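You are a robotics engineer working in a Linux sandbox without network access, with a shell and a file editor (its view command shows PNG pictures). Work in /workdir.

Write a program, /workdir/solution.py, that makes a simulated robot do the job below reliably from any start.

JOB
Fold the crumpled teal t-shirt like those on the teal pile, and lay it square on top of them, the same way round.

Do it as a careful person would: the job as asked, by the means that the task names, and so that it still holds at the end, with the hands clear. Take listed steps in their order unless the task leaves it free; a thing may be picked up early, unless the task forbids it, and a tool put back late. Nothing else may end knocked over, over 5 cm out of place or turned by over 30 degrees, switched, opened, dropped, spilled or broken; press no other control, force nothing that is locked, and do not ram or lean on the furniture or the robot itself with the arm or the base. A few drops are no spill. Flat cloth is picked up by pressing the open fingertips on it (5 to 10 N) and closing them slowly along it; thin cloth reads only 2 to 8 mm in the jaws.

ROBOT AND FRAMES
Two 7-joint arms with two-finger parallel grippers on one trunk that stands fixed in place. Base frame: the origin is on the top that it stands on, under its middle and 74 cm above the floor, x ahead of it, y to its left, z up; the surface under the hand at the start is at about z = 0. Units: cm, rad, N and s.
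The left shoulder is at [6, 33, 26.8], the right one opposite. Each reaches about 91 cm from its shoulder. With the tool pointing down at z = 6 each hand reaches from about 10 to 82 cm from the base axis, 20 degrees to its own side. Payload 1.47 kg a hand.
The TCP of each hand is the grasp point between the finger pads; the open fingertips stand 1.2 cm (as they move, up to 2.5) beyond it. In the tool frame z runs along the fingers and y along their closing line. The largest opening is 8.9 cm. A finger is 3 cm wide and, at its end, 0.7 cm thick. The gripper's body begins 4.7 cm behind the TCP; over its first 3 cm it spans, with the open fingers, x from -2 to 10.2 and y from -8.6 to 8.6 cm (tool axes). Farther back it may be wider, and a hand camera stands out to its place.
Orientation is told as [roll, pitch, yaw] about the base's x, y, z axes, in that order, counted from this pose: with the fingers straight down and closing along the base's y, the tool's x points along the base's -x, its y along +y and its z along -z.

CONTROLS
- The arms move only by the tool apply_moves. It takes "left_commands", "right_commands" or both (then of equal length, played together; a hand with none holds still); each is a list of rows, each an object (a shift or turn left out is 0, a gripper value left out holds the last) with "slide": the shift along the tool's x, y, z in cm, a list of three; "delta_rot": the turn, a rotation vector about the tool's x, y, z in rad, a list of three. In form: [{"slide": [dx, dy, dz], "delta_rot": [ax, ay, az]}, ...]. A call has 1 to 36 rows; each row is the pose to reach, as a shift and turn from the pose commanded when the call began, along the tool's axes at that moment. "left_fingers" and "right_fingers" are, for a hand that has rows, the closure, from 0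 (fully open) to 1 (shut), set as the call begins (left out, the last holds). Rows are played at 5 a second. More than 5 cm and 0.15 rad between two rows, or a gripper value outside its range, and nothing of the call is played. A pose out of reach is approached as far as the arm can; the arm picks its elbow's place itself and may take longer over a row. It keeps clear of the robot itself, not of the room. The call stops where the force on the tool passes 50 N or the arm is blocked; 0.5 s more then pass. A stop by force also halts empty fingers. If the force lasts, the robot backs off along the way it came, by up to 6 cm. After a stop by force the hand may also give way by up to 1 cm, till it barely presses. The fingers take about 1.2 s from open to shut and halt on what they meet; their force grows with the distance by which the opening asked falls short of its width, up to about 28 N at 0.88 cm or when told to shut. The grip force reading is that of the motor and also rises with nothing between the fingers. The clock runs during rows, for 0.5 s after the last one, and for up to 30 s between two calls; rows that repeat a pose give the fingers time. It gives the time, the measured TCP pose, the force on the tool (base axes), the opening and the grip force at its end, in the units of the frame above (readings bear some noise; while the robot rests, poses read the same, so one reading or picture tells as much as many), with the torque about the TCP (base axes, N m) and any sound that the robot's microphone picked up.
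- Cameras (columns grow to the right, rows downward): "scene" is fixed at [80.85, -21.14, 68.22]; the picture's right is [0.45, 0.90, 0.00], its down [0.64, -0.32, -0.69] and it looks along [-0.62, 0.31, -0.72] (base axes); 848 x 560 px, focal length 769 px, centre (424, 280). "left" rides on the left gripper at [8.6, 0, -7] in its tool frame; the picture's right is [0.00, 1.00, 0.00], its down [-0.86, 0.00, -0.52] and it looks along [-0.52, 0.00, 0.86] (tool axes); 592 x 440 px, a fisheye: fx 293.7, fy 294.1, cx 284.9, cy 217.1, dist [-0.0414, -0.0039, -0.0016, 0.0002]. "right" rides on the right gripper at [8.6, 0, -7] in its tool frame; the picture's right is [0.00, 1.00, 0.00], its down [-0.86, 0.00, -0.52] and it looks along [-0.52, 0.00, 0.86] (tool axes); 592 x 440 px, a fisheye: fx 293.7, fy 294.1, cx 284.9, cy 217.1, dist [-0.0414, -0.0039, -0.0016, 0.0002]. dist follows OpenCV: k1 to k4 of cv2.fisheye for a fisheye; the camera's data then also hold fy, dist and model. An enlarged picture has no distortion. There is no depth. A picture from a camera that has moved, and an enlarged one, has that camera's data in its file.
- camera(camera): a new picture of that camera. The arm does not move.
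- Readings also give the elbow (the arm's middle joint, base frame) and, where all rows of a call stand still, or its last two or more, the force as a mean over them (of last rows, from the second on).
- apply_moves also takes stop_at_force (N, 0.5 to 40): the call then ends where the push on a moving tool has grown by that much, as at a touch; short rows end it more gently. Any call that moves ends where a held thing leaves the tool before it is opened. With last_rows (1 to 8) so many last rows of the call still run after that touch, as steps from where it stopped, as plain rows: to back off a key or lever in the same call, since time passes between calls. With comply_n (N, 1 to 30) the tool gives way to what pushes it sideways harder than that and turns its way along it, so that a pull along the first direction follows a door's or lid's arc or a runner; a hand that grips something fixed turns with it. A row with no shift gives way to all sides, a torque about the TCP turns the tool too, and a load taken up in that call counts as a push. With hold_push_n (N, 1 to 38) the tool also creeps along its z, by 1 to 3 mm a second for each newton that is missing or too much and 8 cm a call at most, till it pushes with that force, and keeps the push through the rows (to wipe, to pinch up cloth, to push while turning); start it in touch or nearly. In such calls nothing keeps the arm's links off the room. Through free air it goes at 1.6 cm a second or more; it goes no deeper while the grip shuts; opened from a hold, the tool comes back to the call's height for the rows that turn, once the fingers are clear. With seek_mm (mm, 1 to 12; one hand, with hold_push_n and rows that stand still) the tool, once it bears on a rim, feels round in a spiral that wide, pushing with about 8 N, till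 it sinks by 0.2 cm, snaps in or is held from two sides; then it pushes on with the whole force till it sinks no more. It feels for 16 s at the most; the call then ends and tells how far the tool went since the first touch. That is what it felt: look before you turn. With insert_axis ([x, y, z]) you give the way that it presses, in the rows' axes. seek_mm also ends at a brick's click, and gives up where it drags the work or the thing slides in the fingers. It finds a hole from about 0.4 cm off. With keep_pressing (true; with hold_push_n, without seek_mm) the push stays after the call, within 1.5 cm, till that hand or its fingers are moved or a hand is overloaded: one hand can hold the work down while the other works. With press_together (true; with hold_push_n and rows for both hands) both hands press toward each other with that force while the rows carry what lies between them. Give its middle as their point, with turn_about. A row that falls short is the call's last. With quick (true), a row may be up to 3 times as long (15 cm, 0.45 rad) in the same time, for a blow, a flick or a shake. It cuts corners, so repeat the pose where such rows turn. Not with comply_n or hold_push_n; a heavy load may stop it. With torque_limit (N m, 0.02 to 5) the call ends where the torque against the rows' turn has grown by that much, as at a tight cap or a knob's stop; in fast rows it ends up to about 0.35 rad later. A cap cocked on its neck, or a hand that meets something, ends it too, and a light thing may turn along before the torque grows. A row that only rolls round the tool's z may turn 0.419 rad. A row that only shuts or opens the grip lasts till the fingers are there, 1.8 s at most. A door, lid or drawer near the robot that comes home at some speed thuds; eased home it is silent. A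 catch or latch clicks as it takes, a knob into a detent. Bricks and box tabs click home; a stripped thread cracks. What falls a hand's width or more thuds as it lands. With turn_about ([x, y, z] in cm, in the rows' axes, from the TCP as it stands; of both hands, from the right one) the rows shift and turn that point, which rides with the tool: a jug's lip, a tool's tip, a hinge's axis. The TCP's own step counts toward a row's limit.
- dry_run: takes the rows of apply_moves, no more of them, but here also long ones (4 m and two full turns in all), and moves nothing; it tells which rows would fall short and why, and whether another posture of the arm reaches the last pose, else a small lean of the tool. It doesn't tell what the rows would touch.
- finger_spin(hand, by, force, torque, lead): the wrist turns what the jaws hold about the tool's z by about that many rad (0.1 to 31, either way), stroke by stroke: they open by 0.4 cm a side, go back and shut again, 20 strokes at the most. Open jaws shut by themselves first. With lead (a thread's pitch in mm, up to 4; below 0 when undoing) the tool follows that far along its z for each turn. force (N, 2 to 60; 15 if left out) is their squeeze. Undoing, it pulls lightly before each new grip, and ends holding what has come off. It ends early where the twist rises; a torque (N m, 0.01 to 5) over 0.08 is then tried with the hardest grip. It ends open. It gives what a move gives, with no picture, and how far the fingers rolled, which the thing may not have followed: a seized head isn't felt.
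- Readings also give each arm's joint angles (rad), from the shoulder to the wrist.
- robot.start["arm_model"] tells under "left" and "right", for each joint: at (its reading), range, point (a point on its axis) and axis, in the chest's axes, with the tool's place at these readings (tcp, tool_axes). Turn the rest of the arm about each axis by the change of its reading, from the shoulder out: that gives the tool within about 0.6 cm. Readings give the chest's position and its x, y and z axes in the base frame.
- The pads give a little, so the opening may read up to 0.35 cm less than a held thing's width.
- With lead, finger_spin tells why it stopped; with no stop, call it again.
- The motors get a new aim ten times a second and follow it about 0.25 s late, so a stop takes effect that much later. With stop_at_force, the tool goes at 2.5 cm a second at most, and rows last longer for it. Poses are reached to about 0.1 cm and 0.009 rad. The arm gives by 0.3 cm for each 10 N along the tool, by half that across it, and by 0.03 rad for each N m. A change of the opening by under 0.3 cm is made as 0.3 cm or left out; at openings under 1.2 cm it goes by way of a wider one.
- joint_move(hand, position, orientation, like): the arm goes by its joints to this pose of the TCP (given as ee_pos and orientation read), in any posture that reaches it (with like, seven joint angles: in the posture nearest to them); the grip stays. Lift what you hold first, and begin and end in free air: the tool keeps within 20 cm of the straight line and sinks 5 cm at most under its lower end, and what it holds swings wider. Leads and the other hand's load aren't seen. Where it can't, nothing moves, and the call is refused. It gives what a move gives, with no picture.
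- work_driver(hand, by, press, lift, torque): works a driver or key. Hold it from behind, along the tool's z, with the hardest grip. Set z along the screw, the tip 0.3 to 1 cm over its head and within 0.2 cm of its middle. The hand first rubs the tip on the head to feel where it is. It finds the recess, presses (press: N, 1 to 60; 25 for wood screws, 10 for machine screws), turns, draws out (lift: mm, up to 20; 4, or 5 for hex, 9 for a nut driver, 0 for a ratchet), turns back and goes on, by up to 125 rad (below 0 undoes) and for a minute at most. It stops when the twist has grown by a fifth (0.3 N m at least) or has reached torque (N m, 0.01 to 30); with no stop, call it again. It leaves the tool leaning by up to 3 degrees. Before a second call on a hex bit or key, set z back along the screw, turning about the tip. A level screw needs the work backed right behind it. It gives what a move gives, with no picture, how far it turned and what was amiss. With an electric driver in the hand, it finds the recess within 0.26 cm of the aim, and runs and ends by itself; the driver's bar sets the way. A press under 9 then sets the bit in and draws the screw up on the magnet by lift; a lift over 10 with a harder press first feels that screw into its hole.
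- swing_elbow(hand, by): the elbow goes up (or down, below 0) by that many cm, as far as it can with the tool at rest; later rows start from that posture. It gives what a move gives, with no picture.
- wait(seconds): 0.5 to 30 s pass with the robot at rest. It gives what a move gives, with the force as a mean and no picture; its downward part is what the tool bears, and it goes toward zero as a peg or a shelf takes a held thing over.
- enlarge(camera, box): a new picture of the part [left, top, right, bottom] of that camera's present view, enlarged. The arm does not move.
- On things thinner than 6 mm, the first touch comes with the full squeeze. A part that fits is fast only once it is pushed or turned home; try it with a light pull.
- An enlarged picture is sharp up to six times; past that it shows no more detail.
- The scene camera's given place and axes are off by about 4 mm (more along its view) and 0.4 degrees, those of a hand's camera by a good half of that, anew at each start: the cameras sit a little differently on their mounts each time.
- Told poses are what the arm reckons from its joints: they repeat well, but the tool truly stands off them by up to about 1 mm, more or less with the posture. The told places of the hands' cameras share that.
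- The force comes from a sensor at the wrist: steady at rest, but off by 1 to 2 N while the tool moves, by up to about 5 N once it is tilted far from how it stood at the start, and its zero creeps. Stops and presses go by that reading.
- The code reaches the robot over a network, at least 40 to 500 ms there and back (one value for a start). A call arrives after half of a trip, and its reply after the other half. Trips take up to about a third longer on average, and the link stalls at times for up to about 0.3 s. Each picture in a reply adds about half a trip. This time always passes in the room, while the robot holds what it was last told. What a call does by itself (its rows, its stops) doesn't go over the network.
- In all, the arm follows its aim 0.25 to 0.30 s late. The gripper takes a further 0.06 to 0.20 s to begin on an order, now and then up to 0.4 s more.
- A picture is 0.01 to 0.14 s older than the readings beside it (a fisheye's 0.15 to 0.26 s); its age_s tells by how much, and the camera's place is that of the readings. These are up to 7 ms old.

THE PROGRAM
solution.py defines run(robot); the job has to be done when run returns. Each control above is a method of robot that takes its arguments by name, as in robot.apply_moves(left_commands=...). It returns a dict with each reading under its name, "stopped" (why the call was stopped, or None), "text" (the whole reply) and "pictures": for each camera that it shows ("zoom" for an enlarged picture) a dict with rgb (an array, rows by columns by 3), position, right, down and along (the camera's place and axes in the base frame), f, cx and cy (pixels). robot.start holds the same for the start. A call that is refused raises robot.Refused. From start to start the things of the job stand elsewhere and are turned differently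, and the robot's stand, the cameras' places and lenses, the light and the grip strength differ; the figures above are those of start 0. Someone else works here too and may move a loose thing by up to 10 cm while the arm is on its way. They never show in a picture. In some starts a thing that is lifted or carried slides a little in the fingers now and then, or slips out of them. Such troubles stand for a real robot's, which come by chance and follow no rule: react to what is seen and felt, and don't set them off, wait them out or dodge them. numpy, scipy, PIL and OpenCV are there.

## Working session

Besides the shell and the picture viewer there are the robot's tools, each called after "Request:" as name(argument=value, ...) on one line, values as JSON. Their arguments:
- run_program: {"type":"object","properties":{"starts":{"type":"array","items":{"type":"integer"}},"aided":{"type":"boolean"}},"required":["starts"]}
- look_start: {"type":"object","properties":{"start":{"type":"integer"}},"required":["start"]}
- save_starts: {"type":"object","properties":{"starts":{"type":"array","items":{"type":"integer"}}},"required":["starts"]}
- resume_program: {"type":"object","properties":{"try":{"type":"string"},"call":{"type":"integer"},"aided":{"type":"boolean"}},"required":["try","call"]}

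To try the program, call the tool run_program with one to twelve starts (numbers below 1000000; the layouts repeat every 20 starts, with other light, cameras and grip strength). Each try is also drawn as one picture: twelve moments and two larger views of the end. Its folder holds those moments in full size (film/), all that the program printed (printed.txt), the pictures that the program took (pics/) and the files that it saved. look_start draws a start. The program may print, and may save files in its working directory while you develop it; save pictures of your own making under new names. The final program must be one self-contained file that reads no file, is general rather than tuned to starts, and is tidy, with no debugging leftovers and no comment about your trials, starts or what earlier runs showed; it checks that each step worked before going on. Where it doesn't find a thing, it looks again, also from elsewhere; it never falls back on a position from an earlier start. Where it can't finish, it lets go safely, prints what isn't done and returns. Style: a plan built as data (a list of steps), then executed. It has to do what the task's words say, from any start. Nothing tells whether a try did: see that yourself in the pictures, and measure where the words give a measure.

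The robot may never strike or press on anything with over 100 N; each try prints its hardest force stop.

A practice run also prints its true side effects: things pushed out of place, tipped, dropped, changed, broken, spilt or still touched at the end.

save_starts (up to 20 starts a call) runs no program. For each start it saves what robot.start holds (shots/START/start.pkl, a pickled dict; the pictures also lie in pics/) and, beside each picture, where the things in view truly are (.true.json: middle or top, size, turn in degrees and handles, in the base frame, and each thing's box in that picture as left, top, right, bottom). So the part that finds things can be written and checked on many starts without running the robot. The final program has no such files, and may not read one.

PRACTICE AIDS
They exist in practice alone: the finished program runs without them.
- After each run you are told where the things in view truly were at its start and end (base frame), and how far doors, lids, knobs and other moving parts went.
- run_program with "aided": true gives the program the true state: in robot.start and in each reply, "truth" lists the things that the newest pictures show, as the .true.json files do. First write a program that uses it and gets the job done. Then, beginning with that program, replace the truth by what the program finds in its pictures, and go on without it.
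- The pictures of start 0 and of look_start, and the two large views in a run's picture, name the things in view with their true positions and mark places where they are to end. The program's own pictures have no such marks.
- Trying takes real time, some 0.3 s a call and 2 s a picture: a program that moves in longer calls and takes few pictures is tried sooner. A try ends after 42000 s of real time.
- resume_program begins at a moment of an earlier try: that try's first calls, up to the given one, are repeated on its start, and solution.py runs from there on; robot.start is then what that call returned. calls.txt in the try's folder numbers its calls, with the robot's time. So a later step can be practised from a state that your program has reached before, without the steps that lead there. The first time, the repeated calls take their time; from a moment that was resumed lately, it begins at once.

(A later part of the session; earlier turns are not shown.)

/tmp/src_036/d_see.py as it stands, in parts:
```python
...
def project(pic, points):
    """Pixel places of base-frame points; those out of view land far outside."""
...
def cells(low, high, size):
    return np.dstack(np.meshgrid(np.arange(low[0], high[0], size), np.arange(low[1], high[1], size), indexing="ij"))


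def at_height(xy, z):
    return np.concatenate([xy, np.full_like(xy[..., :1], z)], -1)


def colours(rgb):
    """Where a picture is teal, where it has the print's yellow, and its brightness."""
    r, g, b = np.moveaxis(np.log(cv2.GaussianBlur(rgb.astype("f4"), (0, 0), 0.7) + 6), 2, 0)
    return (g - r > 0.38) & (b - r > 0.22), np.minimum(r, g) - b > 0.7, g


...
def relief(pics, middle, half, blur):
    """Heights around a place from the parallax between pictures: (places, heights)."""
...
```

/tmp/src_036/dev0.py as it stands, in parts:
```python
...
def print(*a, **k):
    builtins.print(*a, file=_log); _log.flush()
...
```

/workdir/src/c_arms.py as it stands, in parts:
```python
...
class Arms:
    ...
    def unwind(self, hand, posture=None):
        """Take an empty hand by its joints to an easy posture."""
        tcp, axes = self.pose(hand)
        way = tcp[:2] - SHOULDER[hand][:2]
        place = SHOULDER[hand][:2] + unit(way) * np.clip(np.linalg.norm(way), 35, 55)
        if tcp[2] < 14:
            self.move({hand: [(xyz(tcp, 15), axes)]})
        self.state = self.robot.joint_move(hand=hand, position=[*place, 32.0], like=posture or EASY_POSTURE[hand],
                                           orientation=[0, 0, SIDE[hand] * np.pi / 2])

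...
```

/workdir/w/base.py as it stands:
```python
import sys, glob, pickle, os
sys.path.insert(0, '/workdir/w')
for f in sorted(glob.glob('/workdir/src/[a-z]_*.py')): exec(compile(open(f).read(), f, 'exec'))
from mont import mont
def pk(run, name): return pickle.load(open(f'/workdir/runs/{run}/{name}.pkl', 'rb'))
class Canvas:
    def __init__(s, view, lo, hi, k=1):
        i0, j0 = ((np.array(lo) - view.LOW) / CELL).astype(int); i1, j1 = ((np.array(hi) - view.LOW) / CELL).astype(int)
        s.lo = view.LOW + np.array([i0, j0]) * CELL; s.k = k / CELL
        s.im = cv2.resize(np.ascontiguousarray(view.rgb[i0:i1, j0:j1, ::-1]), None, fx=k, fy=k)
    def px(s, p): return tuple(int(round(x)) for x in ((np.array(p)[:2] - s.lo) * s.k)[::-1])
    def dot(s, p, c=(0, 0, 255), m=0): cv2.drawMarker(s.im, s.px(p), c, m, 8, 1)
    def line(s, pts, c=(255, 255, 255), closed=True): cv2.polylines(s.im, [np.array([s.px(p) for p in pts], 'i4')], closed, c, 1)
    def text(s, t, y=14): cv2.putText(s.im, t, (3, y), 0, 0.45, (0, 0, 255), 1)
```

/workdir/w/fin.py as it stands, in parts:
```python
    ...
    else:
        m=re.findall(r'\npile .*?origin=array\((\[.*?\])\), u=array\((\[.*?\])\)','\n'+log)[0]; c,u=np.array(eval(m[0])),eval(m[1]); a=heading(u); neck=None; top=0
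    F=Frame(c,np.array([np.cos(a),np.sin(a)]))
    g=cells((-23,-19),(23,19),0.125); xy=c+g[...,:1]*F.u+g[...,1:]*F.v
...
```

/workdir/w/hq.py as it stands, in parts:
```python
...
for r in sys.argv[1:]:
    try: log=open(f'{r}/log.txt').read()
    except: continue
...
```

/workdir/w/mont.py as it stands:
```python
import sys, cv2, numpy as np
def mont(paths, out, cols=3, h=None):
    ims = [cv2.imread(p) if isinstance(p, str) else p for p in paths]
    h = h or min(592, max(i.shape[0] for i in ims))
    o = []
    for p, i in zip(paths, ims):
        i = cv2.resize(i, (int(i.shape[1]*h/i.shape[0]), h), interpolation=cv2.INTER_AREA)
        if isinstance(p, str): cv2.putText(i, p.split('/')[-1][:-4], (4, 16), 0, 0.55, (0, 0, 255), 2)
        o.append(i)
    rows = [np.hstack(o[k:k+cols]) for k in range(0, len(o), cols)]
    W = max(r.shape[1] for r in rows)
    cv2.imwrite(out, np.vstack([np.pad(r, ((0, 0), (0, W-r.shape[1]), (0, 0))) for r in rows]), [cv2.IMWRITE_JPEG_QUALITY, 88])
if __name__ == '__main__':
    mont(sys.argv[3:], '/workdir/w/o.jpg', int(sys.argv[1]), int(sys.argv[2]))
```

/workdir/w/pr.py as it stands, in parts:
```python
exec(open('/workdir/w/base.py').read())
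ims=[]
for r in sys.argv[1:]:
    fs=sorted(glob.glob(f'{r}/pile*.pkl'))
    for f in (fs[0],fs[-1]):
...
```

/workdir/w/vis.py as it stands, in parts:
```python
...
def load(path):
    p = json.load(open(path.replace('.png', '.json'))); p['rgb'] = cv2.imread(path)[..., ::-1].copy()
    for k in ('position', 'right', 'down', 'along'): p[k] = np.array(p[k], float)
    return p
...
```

View /workdir/w/o1.jpg

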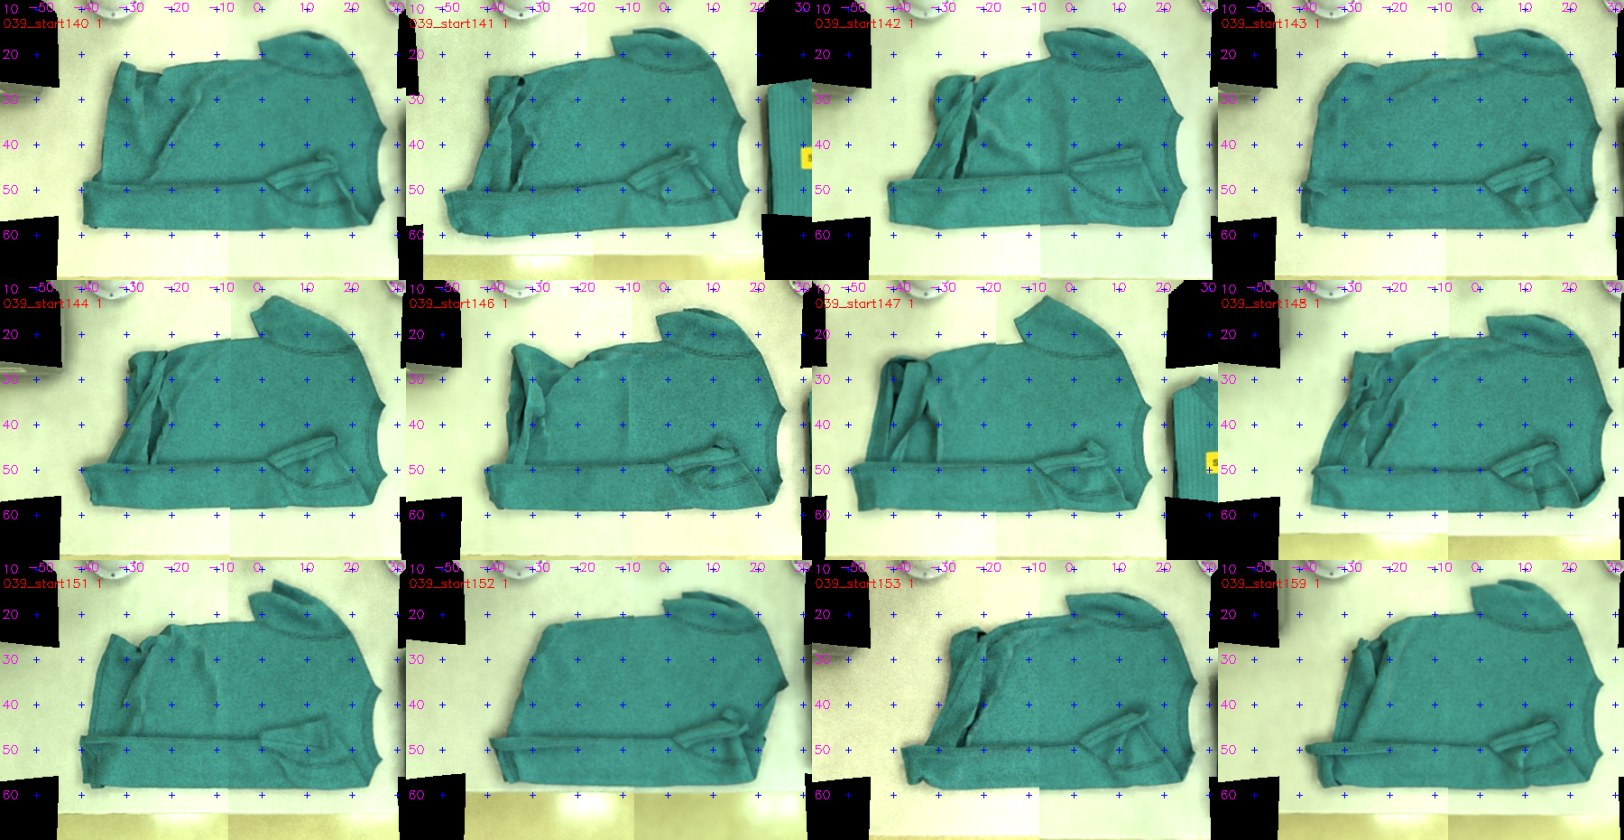

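View /workdir/w/o.jpg

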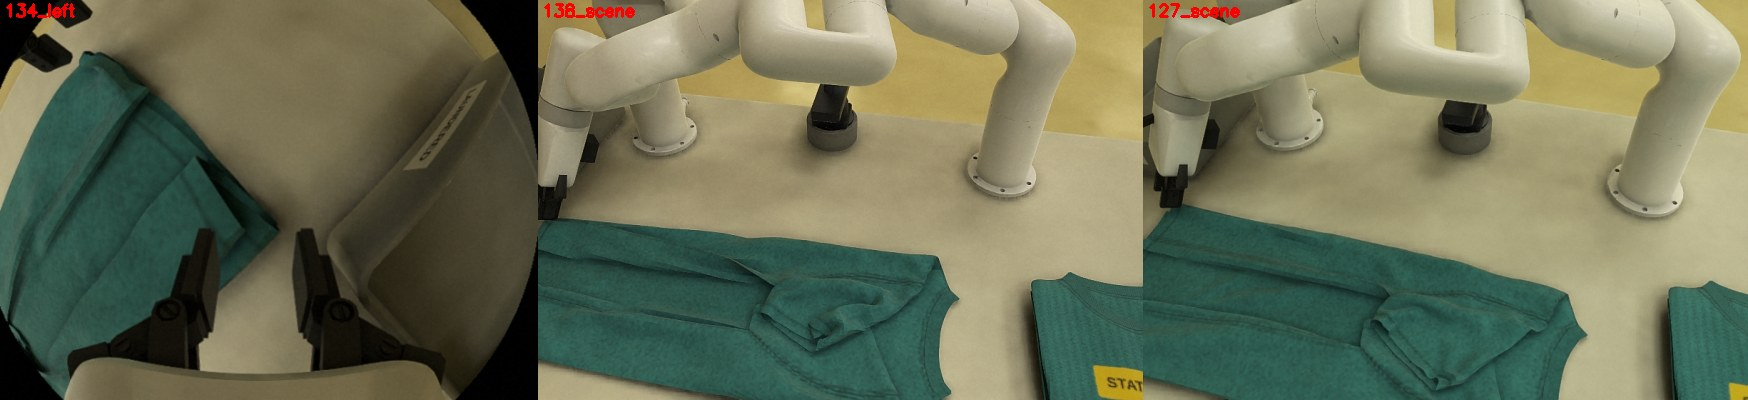

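```bash
cd /workdir && cat > w/zz.py <<'E'
"""zz.py run:k:x0,y0,x1,y1 ... enlarged top views"""
exec(open('/workdir/w/base.py').read())
ims=[]
for a in sys.argv[1:]:
    r,k,box=a.split(':'); x0,y0,x1,y1=map(float,box.split(','))
    ps=pickle.load(open(sorted(glob.glob(f'runs/{r}/look*.pkl'))[int(k)],'rb'))
    xy=cells((x0,y0),(x1,y1),0.1); p=min(ps,key=lambda p:np.linalg.norm(p['position'][:2]-xy.mean((0,1))))
    im=cv2.remap(p['rgb'],*project(p,at_height(xy,0.6)),cv2.INTER_CUBIC); tl=colours(im)[0]
    im=np.ascontiguousarray(np.clip(im*(np.array([75,165,150])/np.median(im[tl],0)),0,255).astype('u1')[...,::-1])
    cv2.putText(im,r[9:]+' '+k,(4,14),0,0.5,(0,0,255),1); ims.append(im)
mont(ims,'/workdir/w/o.jpg',6 if len(ims)>4 else 4,420)
E
python3 w/zz.py 039_start153:1:18,-45,62,-15 039_start153:2:18,-45,62,-15 039_start159:1:18,-45,62,-15 039_start159:2:18,-45,62,-15 039_start152:1:18,0,62,30 039_start152:2:18,0,62,30; grep -h "^flat" runs/039_start*/log.txt | sed 's/.*len/len/' | cut -c1-60 | paste - - - - | head -20
```

```text
len 64.2 collar -13.801160427678271 sides [[-35.6, -0.6], [-	len 67.3 collar -12.821457548684942 sides [[-35.6, 0.7], [-4	len 67.2 collar -13.0704236294965 sides [[-25.4, 0.2], [-33.	len 67.2 collar -13.08186079945295 sides [[-25.6, 0.2], [-26
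len 63.6 collar -14.36395282388501 sides [[-36.5, -0.2], [-4	len 66.7 collar -13.990059663699281 sides [[-35.8, 0.3], [-4	len 67.1 collar -13.990681042055513 sides [[-26.9, 0.1], [-3	len 67.0 collar -14.174865997808158 sides [[-27.0, 0.3], [-2
len 52.2 collar -14.207593285968183 sides [[-27.1, 0.1], [-2	len 63.0 collar -15.528102631605837 sides [[-33.9, 0.5], [-4	len 67.1 collar -15.363755557466016 sides [[-34.4, 0.6], [-4	len 67.3 collar -15.15232669375086 sides [[-27.6, 0.2], [-32
len 67.3 collar -15.209605220319876 sides [[-27.7, 0.1], [-2	len 63.7 collar -13.409339288165645 sides [[-37.0, -0.8], [-	len 66.6 collar -12.219141343896265 sides [[-34.4, 1.0], [-4	len 66.8 collar -12.962170545004732 sides [[-26.1, 0.5], [-3
len 66.8 collar -12.917218863592389 sides [[-26.3, 0.5], [-2	len 63.4 collar -14.38368471412858 sides [[-35.4, -0.0], [-4	len 67.8 collar -14.086383739583262 sides [[-34.4, 0.2], [-4	len 67.7 collar -14.336807519813853 sides [[-27.1, -0.1], [-
len 67.6 collar -14.289305587016855 sides [[-28.2, 0.1], [-2	len 62.8 collar -13.313097556664095 sides [[-35.8, -0.6], [-	len 66.2 collar -13.289625012867178 sides [[-32.5, 0.1], [-4	len 66.4 collar -13.532402854901889 sides [[-26.0, -0.2], [-
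len 66.5 collar -13.362151004911032 sides [[-26.0, -0.2], [-	len 62.8 collar -15.221971076056937 sides [[-34.7, -0.3], [-	len 66.7 collar -14.190258652822124 sides [[-32.7, 0.7], [-4	len 67.3 collar -14.559232420770314 sides [[-27.7, 0.5], [-3
len 67.3 collar -14.41049295434023 sides [[-28.0, 0.4], [-28	len 53.1 collar -14.128694831434855 sides [[-28.2, 0.6], [-2	len 63.4 collar -13.677199525269595 sides [[-37.2, -0.6], [-	len 67.0 collar -12.843164508215022 sides [[-34.0, 0.8], [-4
len 67.3 collar -13.02861767176544 sides [[-26.3, 0.5], [-32	len 67.2 collar -12.972782700434504 sides [[-26.4, 0.6], [-2	len 63.9 collar -14.142363465162916 sides [[-33.3, -0.3], [-	len 67.1 collar -13.667668247191651 sides [[-30.4, 0.7], [-4
len 67.2 collar -13.763873806496047 sides [[-26.8, 0.4], [-3	len 67.2 collar -13.750743325140466 sides [[-26.9, 0.5], [-2	len 61.3 collar None sides [[-36.6, -2.8], [-41.4, 0.0], [-4	len 63.6 collar None sides [[-37.6, -0.2], [-41.4, 0.0], [-3
len 61.8 collar -14.665835136411376 sides [[-37.0, -0.6], [-	len 64.2 collar -14.035510257659473 sides [[-35.9, 0.1], [-4	len 64.4 collar -14.020221409348105 sides [[-25.8, 0.0], [-3	len 64.5 collar -14.15142066034016 sides [[-26.2, 0.0], [-26
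len 60.8 collar -14.930299644012228 sides [[-36.4, -0.8], [-	len 64.2 collar -14.239382579982813 sides [[-32.9, 0.7], [-4	len 64.8 collar -14.585755737857596 sides [[-28.1, 0.3], [-3	len 64.8 collar -14.61631991924105 sides [[-28.1, 0.3], [-28
```

View /workdir/w/o.jpg

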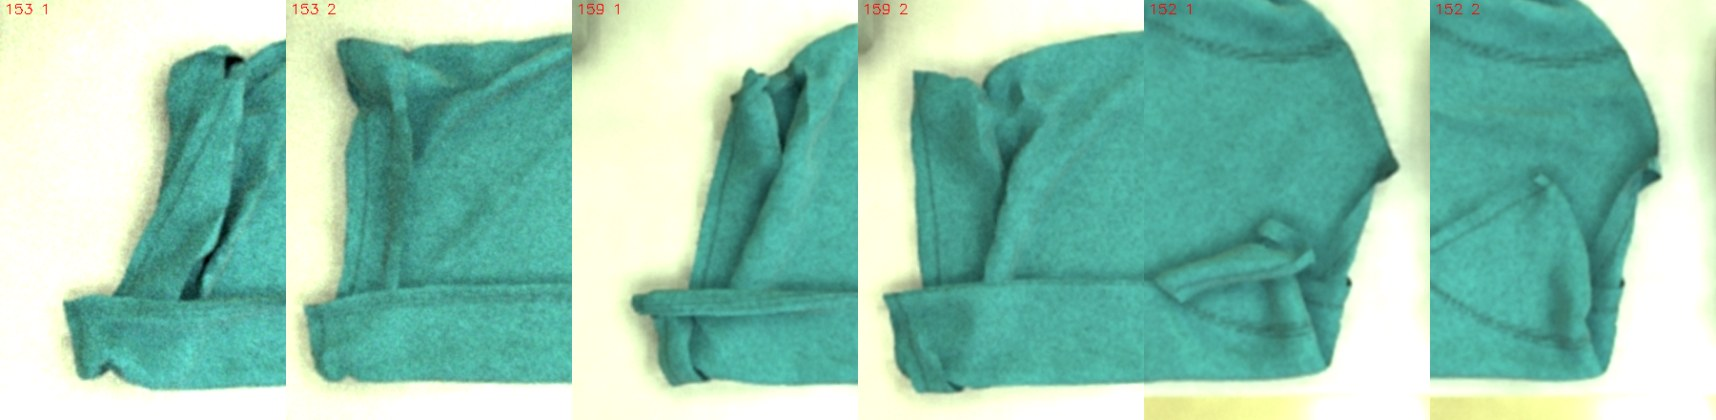

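```bash
cd /workdir && grep -h "collar at" runs/039_start*/log.txt runs/035_start122/log.txt | cut -c1-16 | paste -s; grep -h "^pile" runs/039_start14[0-3]/log.txt | sed 's/array//g;s/Frame//g' | cut -c1-220; f=""; for s in 159 140 146; do f="$f $(ls runs/039_start$s/pics/*_left.png | tail -7 | head -6 | sed -n '2p;4p;5p;6p')"; done; python3 w/mont.py 4 330 $f
```

```text
collar at -0.299	collar at -1.154	collar at -1.899	collar at -0.399	collar at -0.899	collar at 0.5000	collar at 0.6999	collar at -0.099	collar at 1.2000	collar at None	collar at -1.999	collar at -0.099	collar at None
pile Pile(frame=(origin=([47.5, 45.1]), u=([1., 0.])), length=35.0, width=28.19999885559082, top=3.2, label=(origin=([47.88, 45.1 ]), u=([1.  , 0.02]))) bench (origin=([43.5, 25.5]), u=([1., 0.]))
pile Pile(frame=(origin=([42.39, 35.4 ]), u=([1.  , 0.03])), length=35.56860160403535, width=28.417476344473698, top=3.4, label=(origin=([42.64, 34.88]), u=([1.  , 0.03]))) bench (origin=([43.02, 15.7 ]), u=([1.  , 0.03]
pile Pile(frame=(origin=([47.4, 45.2]), u=([1., 0.])), length=35.599998474121094, width=28.400001525878906, top=3.6, label=(origin=([47.77, 45.06]), u=([1.  , 0.02]))) bench (origin=([43.5, 25.5]), u=([1., 0.]))
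pile Pile(frame=(origin=([47.1, 45. ]), u=([1., 0.])), length=35.0, width=28.0, top=3.6, label=(origin=([47.56, 44.98]), u=([1.  , 0.02]))) bench (origin=([43.5, 25.5]), u=([1., 0.]))
```

View /workdir/w/o.jpg

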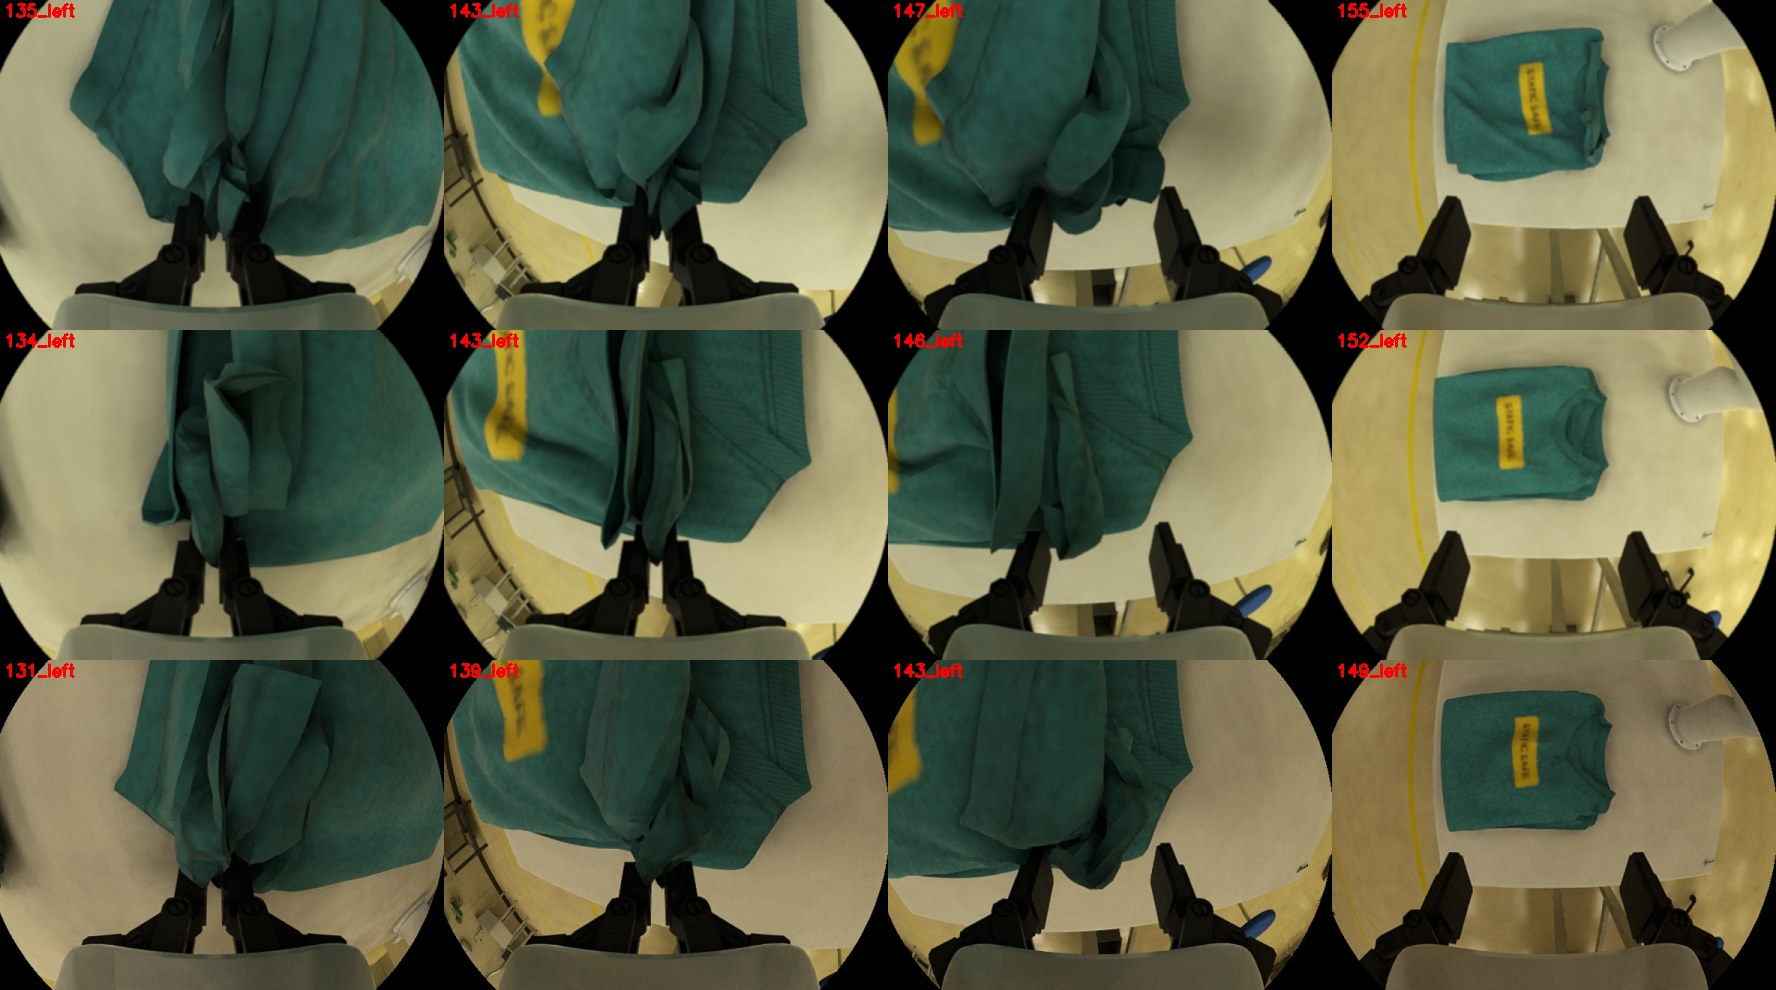

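```bash
cd /workdir && cat > w/rel.py <<'E'
exec(open('/workdir/w/base.py').read())
import re
ims=[]
for r in sys.argv[1:]:
    log=open(f'{r}/log.txt').read()
    if '\nend ' not in log: continue
    ps=pickle.load(open(sorted(glob.glob(f'{r}/pile*.pkl'))[-1],'rb'))
    c=np.array(eval(re.findall(r'\npile .*?origin=array\((\[.*?\])\)','\n'+log)[0]))
    xy,h=relief(ps,c,22,0.6)
    im=cv2.applyColorMap(np.clip((h-3)*36,0,255).astype('u1'),cv2.COLORMAP_TURBO)
    for k in (-17.6,-8,17.6): cv2.line(im,(0,int((22+k)*8)),(352,int((22+k)*8)),(255,255,255),1)
    for k in (-14.2,14.2): cv2.line(im,(int((22+k)*8),0),(int((22+k)*8),352),(255,255,255),1)
    cv2.putText(im,r[5:],(4,14),0,0.5,(255,255,255),1); ims.append(im)
    print(r[5:],' '.join('%.1f'%np.percentile(h[int((22+u)*8):int((23+u)*8),128:224],80) for u in range(-18,-3)))
mont(ims,'/workdir/w/o.jpg',6,300)
E
python3 w/rel.py runs/039_*; cat w/fake.py w/t7.py w/base.py
```

```text
039_start140 1.8 2.4 3.0 3.6 4.2 5.4 7.2 6.8 6.8 7.0 7.2 7.2 7.0 6.8 6.8
039_start141 4.2 4.6 4.8 5.2 4.8 5.0 5.2 5.4 5.6 5.6 5.8 6.2 6.8 7.0 7.4
039_start142 3.2 3.7 4.0 4.0 4.2 4.8 5.0 5.0 5.2 5.4 5.8 6.0 6.4 6.8 7.2
039_start143 3.2 3.6 4.9 4.0 4.4 5.2 4.8 4.8 4.9 5.2 5.8 6.2 6.2 6.4 6.4
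039_start146 3.6 4.0 4.2 4.6 5.4 5.8 6.2 6.4 6.6 6.8 7.0 7.2 7.4 7.0 6.8
039_start147 4.2 3.8 4.0 4.4 4.9 7.6 5.0 5.2 5.8 5.8 6.0 6.0 6.0 6.0 6.0
039_start151 4.2 4.2 4.6 4.4 4.4 4.8 4.6 4.8 5.0 5.0 5.0 4.8 5.2 5.8 5.6
039_start153 2.2 2.8 3.2 3.8 7.2 6.4 7.8 7.4 7.4 7.8 8.0 7.6 7.6 7.6 7.8
039_start159 2.6 3.0 4.4 10.6 9.0 9.8 10.2 10.6 6.4 6.8 7.0 7.2 7.2 7.4 7.4
"""kinematic stand-in for the robot: plays plans offline and reports the arms' gap and joint limits"""
__name__='fake'
exec(open('/workdir/w/kin.py').read())
class Fake:
    def __init__(s,q,verbose=False):
        s.q=dict(zip(HANDS,q)); s.w=dict.fromkeys(HANDS,8.9); s.start=s.state(); s.reset(); s.verbose=verbose; s.n=0
    def reset(s): s.worst=(99,); s.res=0; s.lo={h:np.full(7,9.) for h in HANDS}; s.hi={h:np.full(7,-9.) for h in HANDS}
    def state(s):
        d=dict(stopped=None,text='',t=0)
        for h in HANDS:
            t,r,p,_=fk(h,s.q[h]); d.update({h+'_ee_pos':t,h+'_orientation':Rotation.from_matrix(r@DOWN.T).as_euler('xyz'),h+'_gripper_width':max(s.w[h],0.36),h+'_grip_force':25,h+'_joint angles':s.q[h],h+'_elbow':p[3],h+'_ft_force':[0,0,0]})
        return d
    def show(s,g):
        if s.verbose:
            d=s.state(); f=lambda v,n=1:",".join(f"{x:.{n}f}" for x in v)
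            print('  ',' | '.join(f"{f(d[h+'_ee_pos'],0)} o{f(d[h+'_orientation'])} j{f(s.q[h])} e{f(d[h+'_elbow'],0)}" for h in HANDS),*g)
    def apply_moves(s,**k):
        st={h:fk(h,s.q[h])[:2] for h in HANDS}; n=len(k.get('left_commands') or k['right_commands']); w=(99,)
        for i in range(n):
            for h in HANDS:
                if h+'_commands' in k:
                    c=k[h+'_commands'][i]; b=k[h+'_commands'][i-1] if i else dict(slide=[0,0,0],delta_rot=[0,0,0]); assert np.linalg.norm(np.subtract(c['slide'],b['slide']))<(14.9 if k.get('quick') else 4.98) and Rotation.from_matrix(turn(c['delta_rot'])@turn(b['delta_rot']).T).magnitude()<(0.44 if k.get('quick') else 0.148),'row %d too long'%i; t,r=st[h]; s.q[h],e=ik(h,t+r@c['slide'],r@turn(c['delta_rot']),s.q[h]); s.res=max(s.res,e)
                    s.lo[h]=np.minimum(s.lo[h],s.q[h]); s.hi[h]=np.maximum(s.hi[h],s.q[h])
                    if h+'_fingers' in k: s.w[h]=8.9*(1-k[h+'_fingers'])
            w=min(w,gap(s.q['left'],s.q['right'])[0])
        s.worst=min(s.worst,w); s.show(w); return s.state()
    def joint_move(s,hand,position,orientation,like):
        s.q[hand],e=ik(hand,np.array(position),Rotation.from_euler('xyz',orientation).as_matrix()@DOWN,like); s.show(()); return s.state()
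    def camera(s,camera): return {'pictures':{camera:None}}
    def report(s):
        return 'gap %s res %.1f'%(' '.join(map(str,s.worst)),s.res)+''.join(' | %s j2 %.1f j4 %.1f j6 %.1f j7 %.1f..%.1f'%(h[0],s.lo[h][1],s.hi[h][3],s.lo[h][5],s.lo[h][6],s.hi[h][6]) for h in HANDS)
Blob.still_in=lambda s,p:True
Job.see_pile=lambda s,p:(s.arms.hover({'left':p.frame.place(5,4)},p.frame),p)[1]
LAY = {1: (42, 35), 4: (47, 50), 7: (47, 35), 8: (42, 50), 16: (42, 50), 19: (42, 50), 11: (42, 45), 12: (37, 45), 18: (47, 50)}
def at(run,step,look,verbose=False):
    log=open(f'/workdir/runs/{run}/log.txt').read().split('\n'); i=log.index('== '+step)
    l=[x for x in log[:i] if x.startswith('#')][-1]
    job=Job(Fake(parse(l),verbose)); c=np.array(LAY.get(int(run.split('start')[1])%20,(47,45)),float)
    job.pile=Pile(Frame(c,BASE.u),35,27.8,3.8); job.bench=Frame(np.array([43.5,min(c[1]-19.4,32)]),BASE.u); job.width=28
    ps=pickle.load(open(sorted(glob.glob(f'/workdir/runs/{run}/look*.pkl'))[look],'rb'))
    job.flat=Flat(TopView(ps,0.6).blobs(job.pile)[0],job.bench); return job
exec(open('/workdir/w/fake.py').read())
Peek.do=lambda s,a:None
_s=Fake.state
def st(s):
    d=_s(s); s.k=getattr(s,'k',0)+0.05
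    for h in HANDS: d[h+'_gripper_width']+=s.k
    return d
Fake.state=st
for r,k,step in (('131',4,'bring_hem_nearer'),('123',4,'bring_hem_nearer'),('124',4,'bring_hem_nearer'),('121',5,'fold_up_hem'),('132',4,'bring_hem_nearer')):
    job=at('035_start'+r,step,k,r in sys.argv)
    for f in (fold_up_hem,lift_packet,lay_down_packet):
        job.arms.robot.reset()
        try: job.arms.run(f(job))
        except Trouble as e: print(e)
        print(r,job.pile.frame.origin,f.__name__,job.arms.robot.report())
import sys, glob, pickle, os
sys.path.insert(0, '/workdir/w')
for f in sorted(glob.glob('/workdir/src/[a-z]_*.py')): exec(compile(open(f).read(), f, 'exec'))
from mont import mont
def pk(run, name): return pickle.load(open(f'/workdir/runs/{run}/{name}.pkl', 'rb'))
class Canvas:
    def __init__(s, view, lo, hi, k=1):
        i0, j0 = ((np.array(lo) - view.LOW) / CELL).astype(int); i1, j1 = ((np.array(hi) - view.LOW) / CELL).astype(int)
        s.lo = view.LOW + np.array([i0, j0]) * CELL; s.k = k / CELL
        s.im = cv2.resize(np.ascontiguousarray(view.rgb[i0:i1, j0:j1, ::-1]), None, fx=k, fy=k)
    def px(s, p): return tuple(int(round(x)) for x in ((np.array(p)[:2] - s.lo) * s.k)[::-1])
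    def dot(s, p, c=(0, 0, 255), m=0): cv2.drawMarker(s.im, s.px(p), c, m, 8, 1)
    def line(s, pts, c=(255, 255, 255), closed=True): cv2.polylines(s.im, [np.array([s.px(p) for p in pts], 'i4')], closed, c, 1)
    def text(s, t, y=14): cv2.putText(s.im, t, (3, y), 0, 0.45, (0, 0, 255), 1)
```

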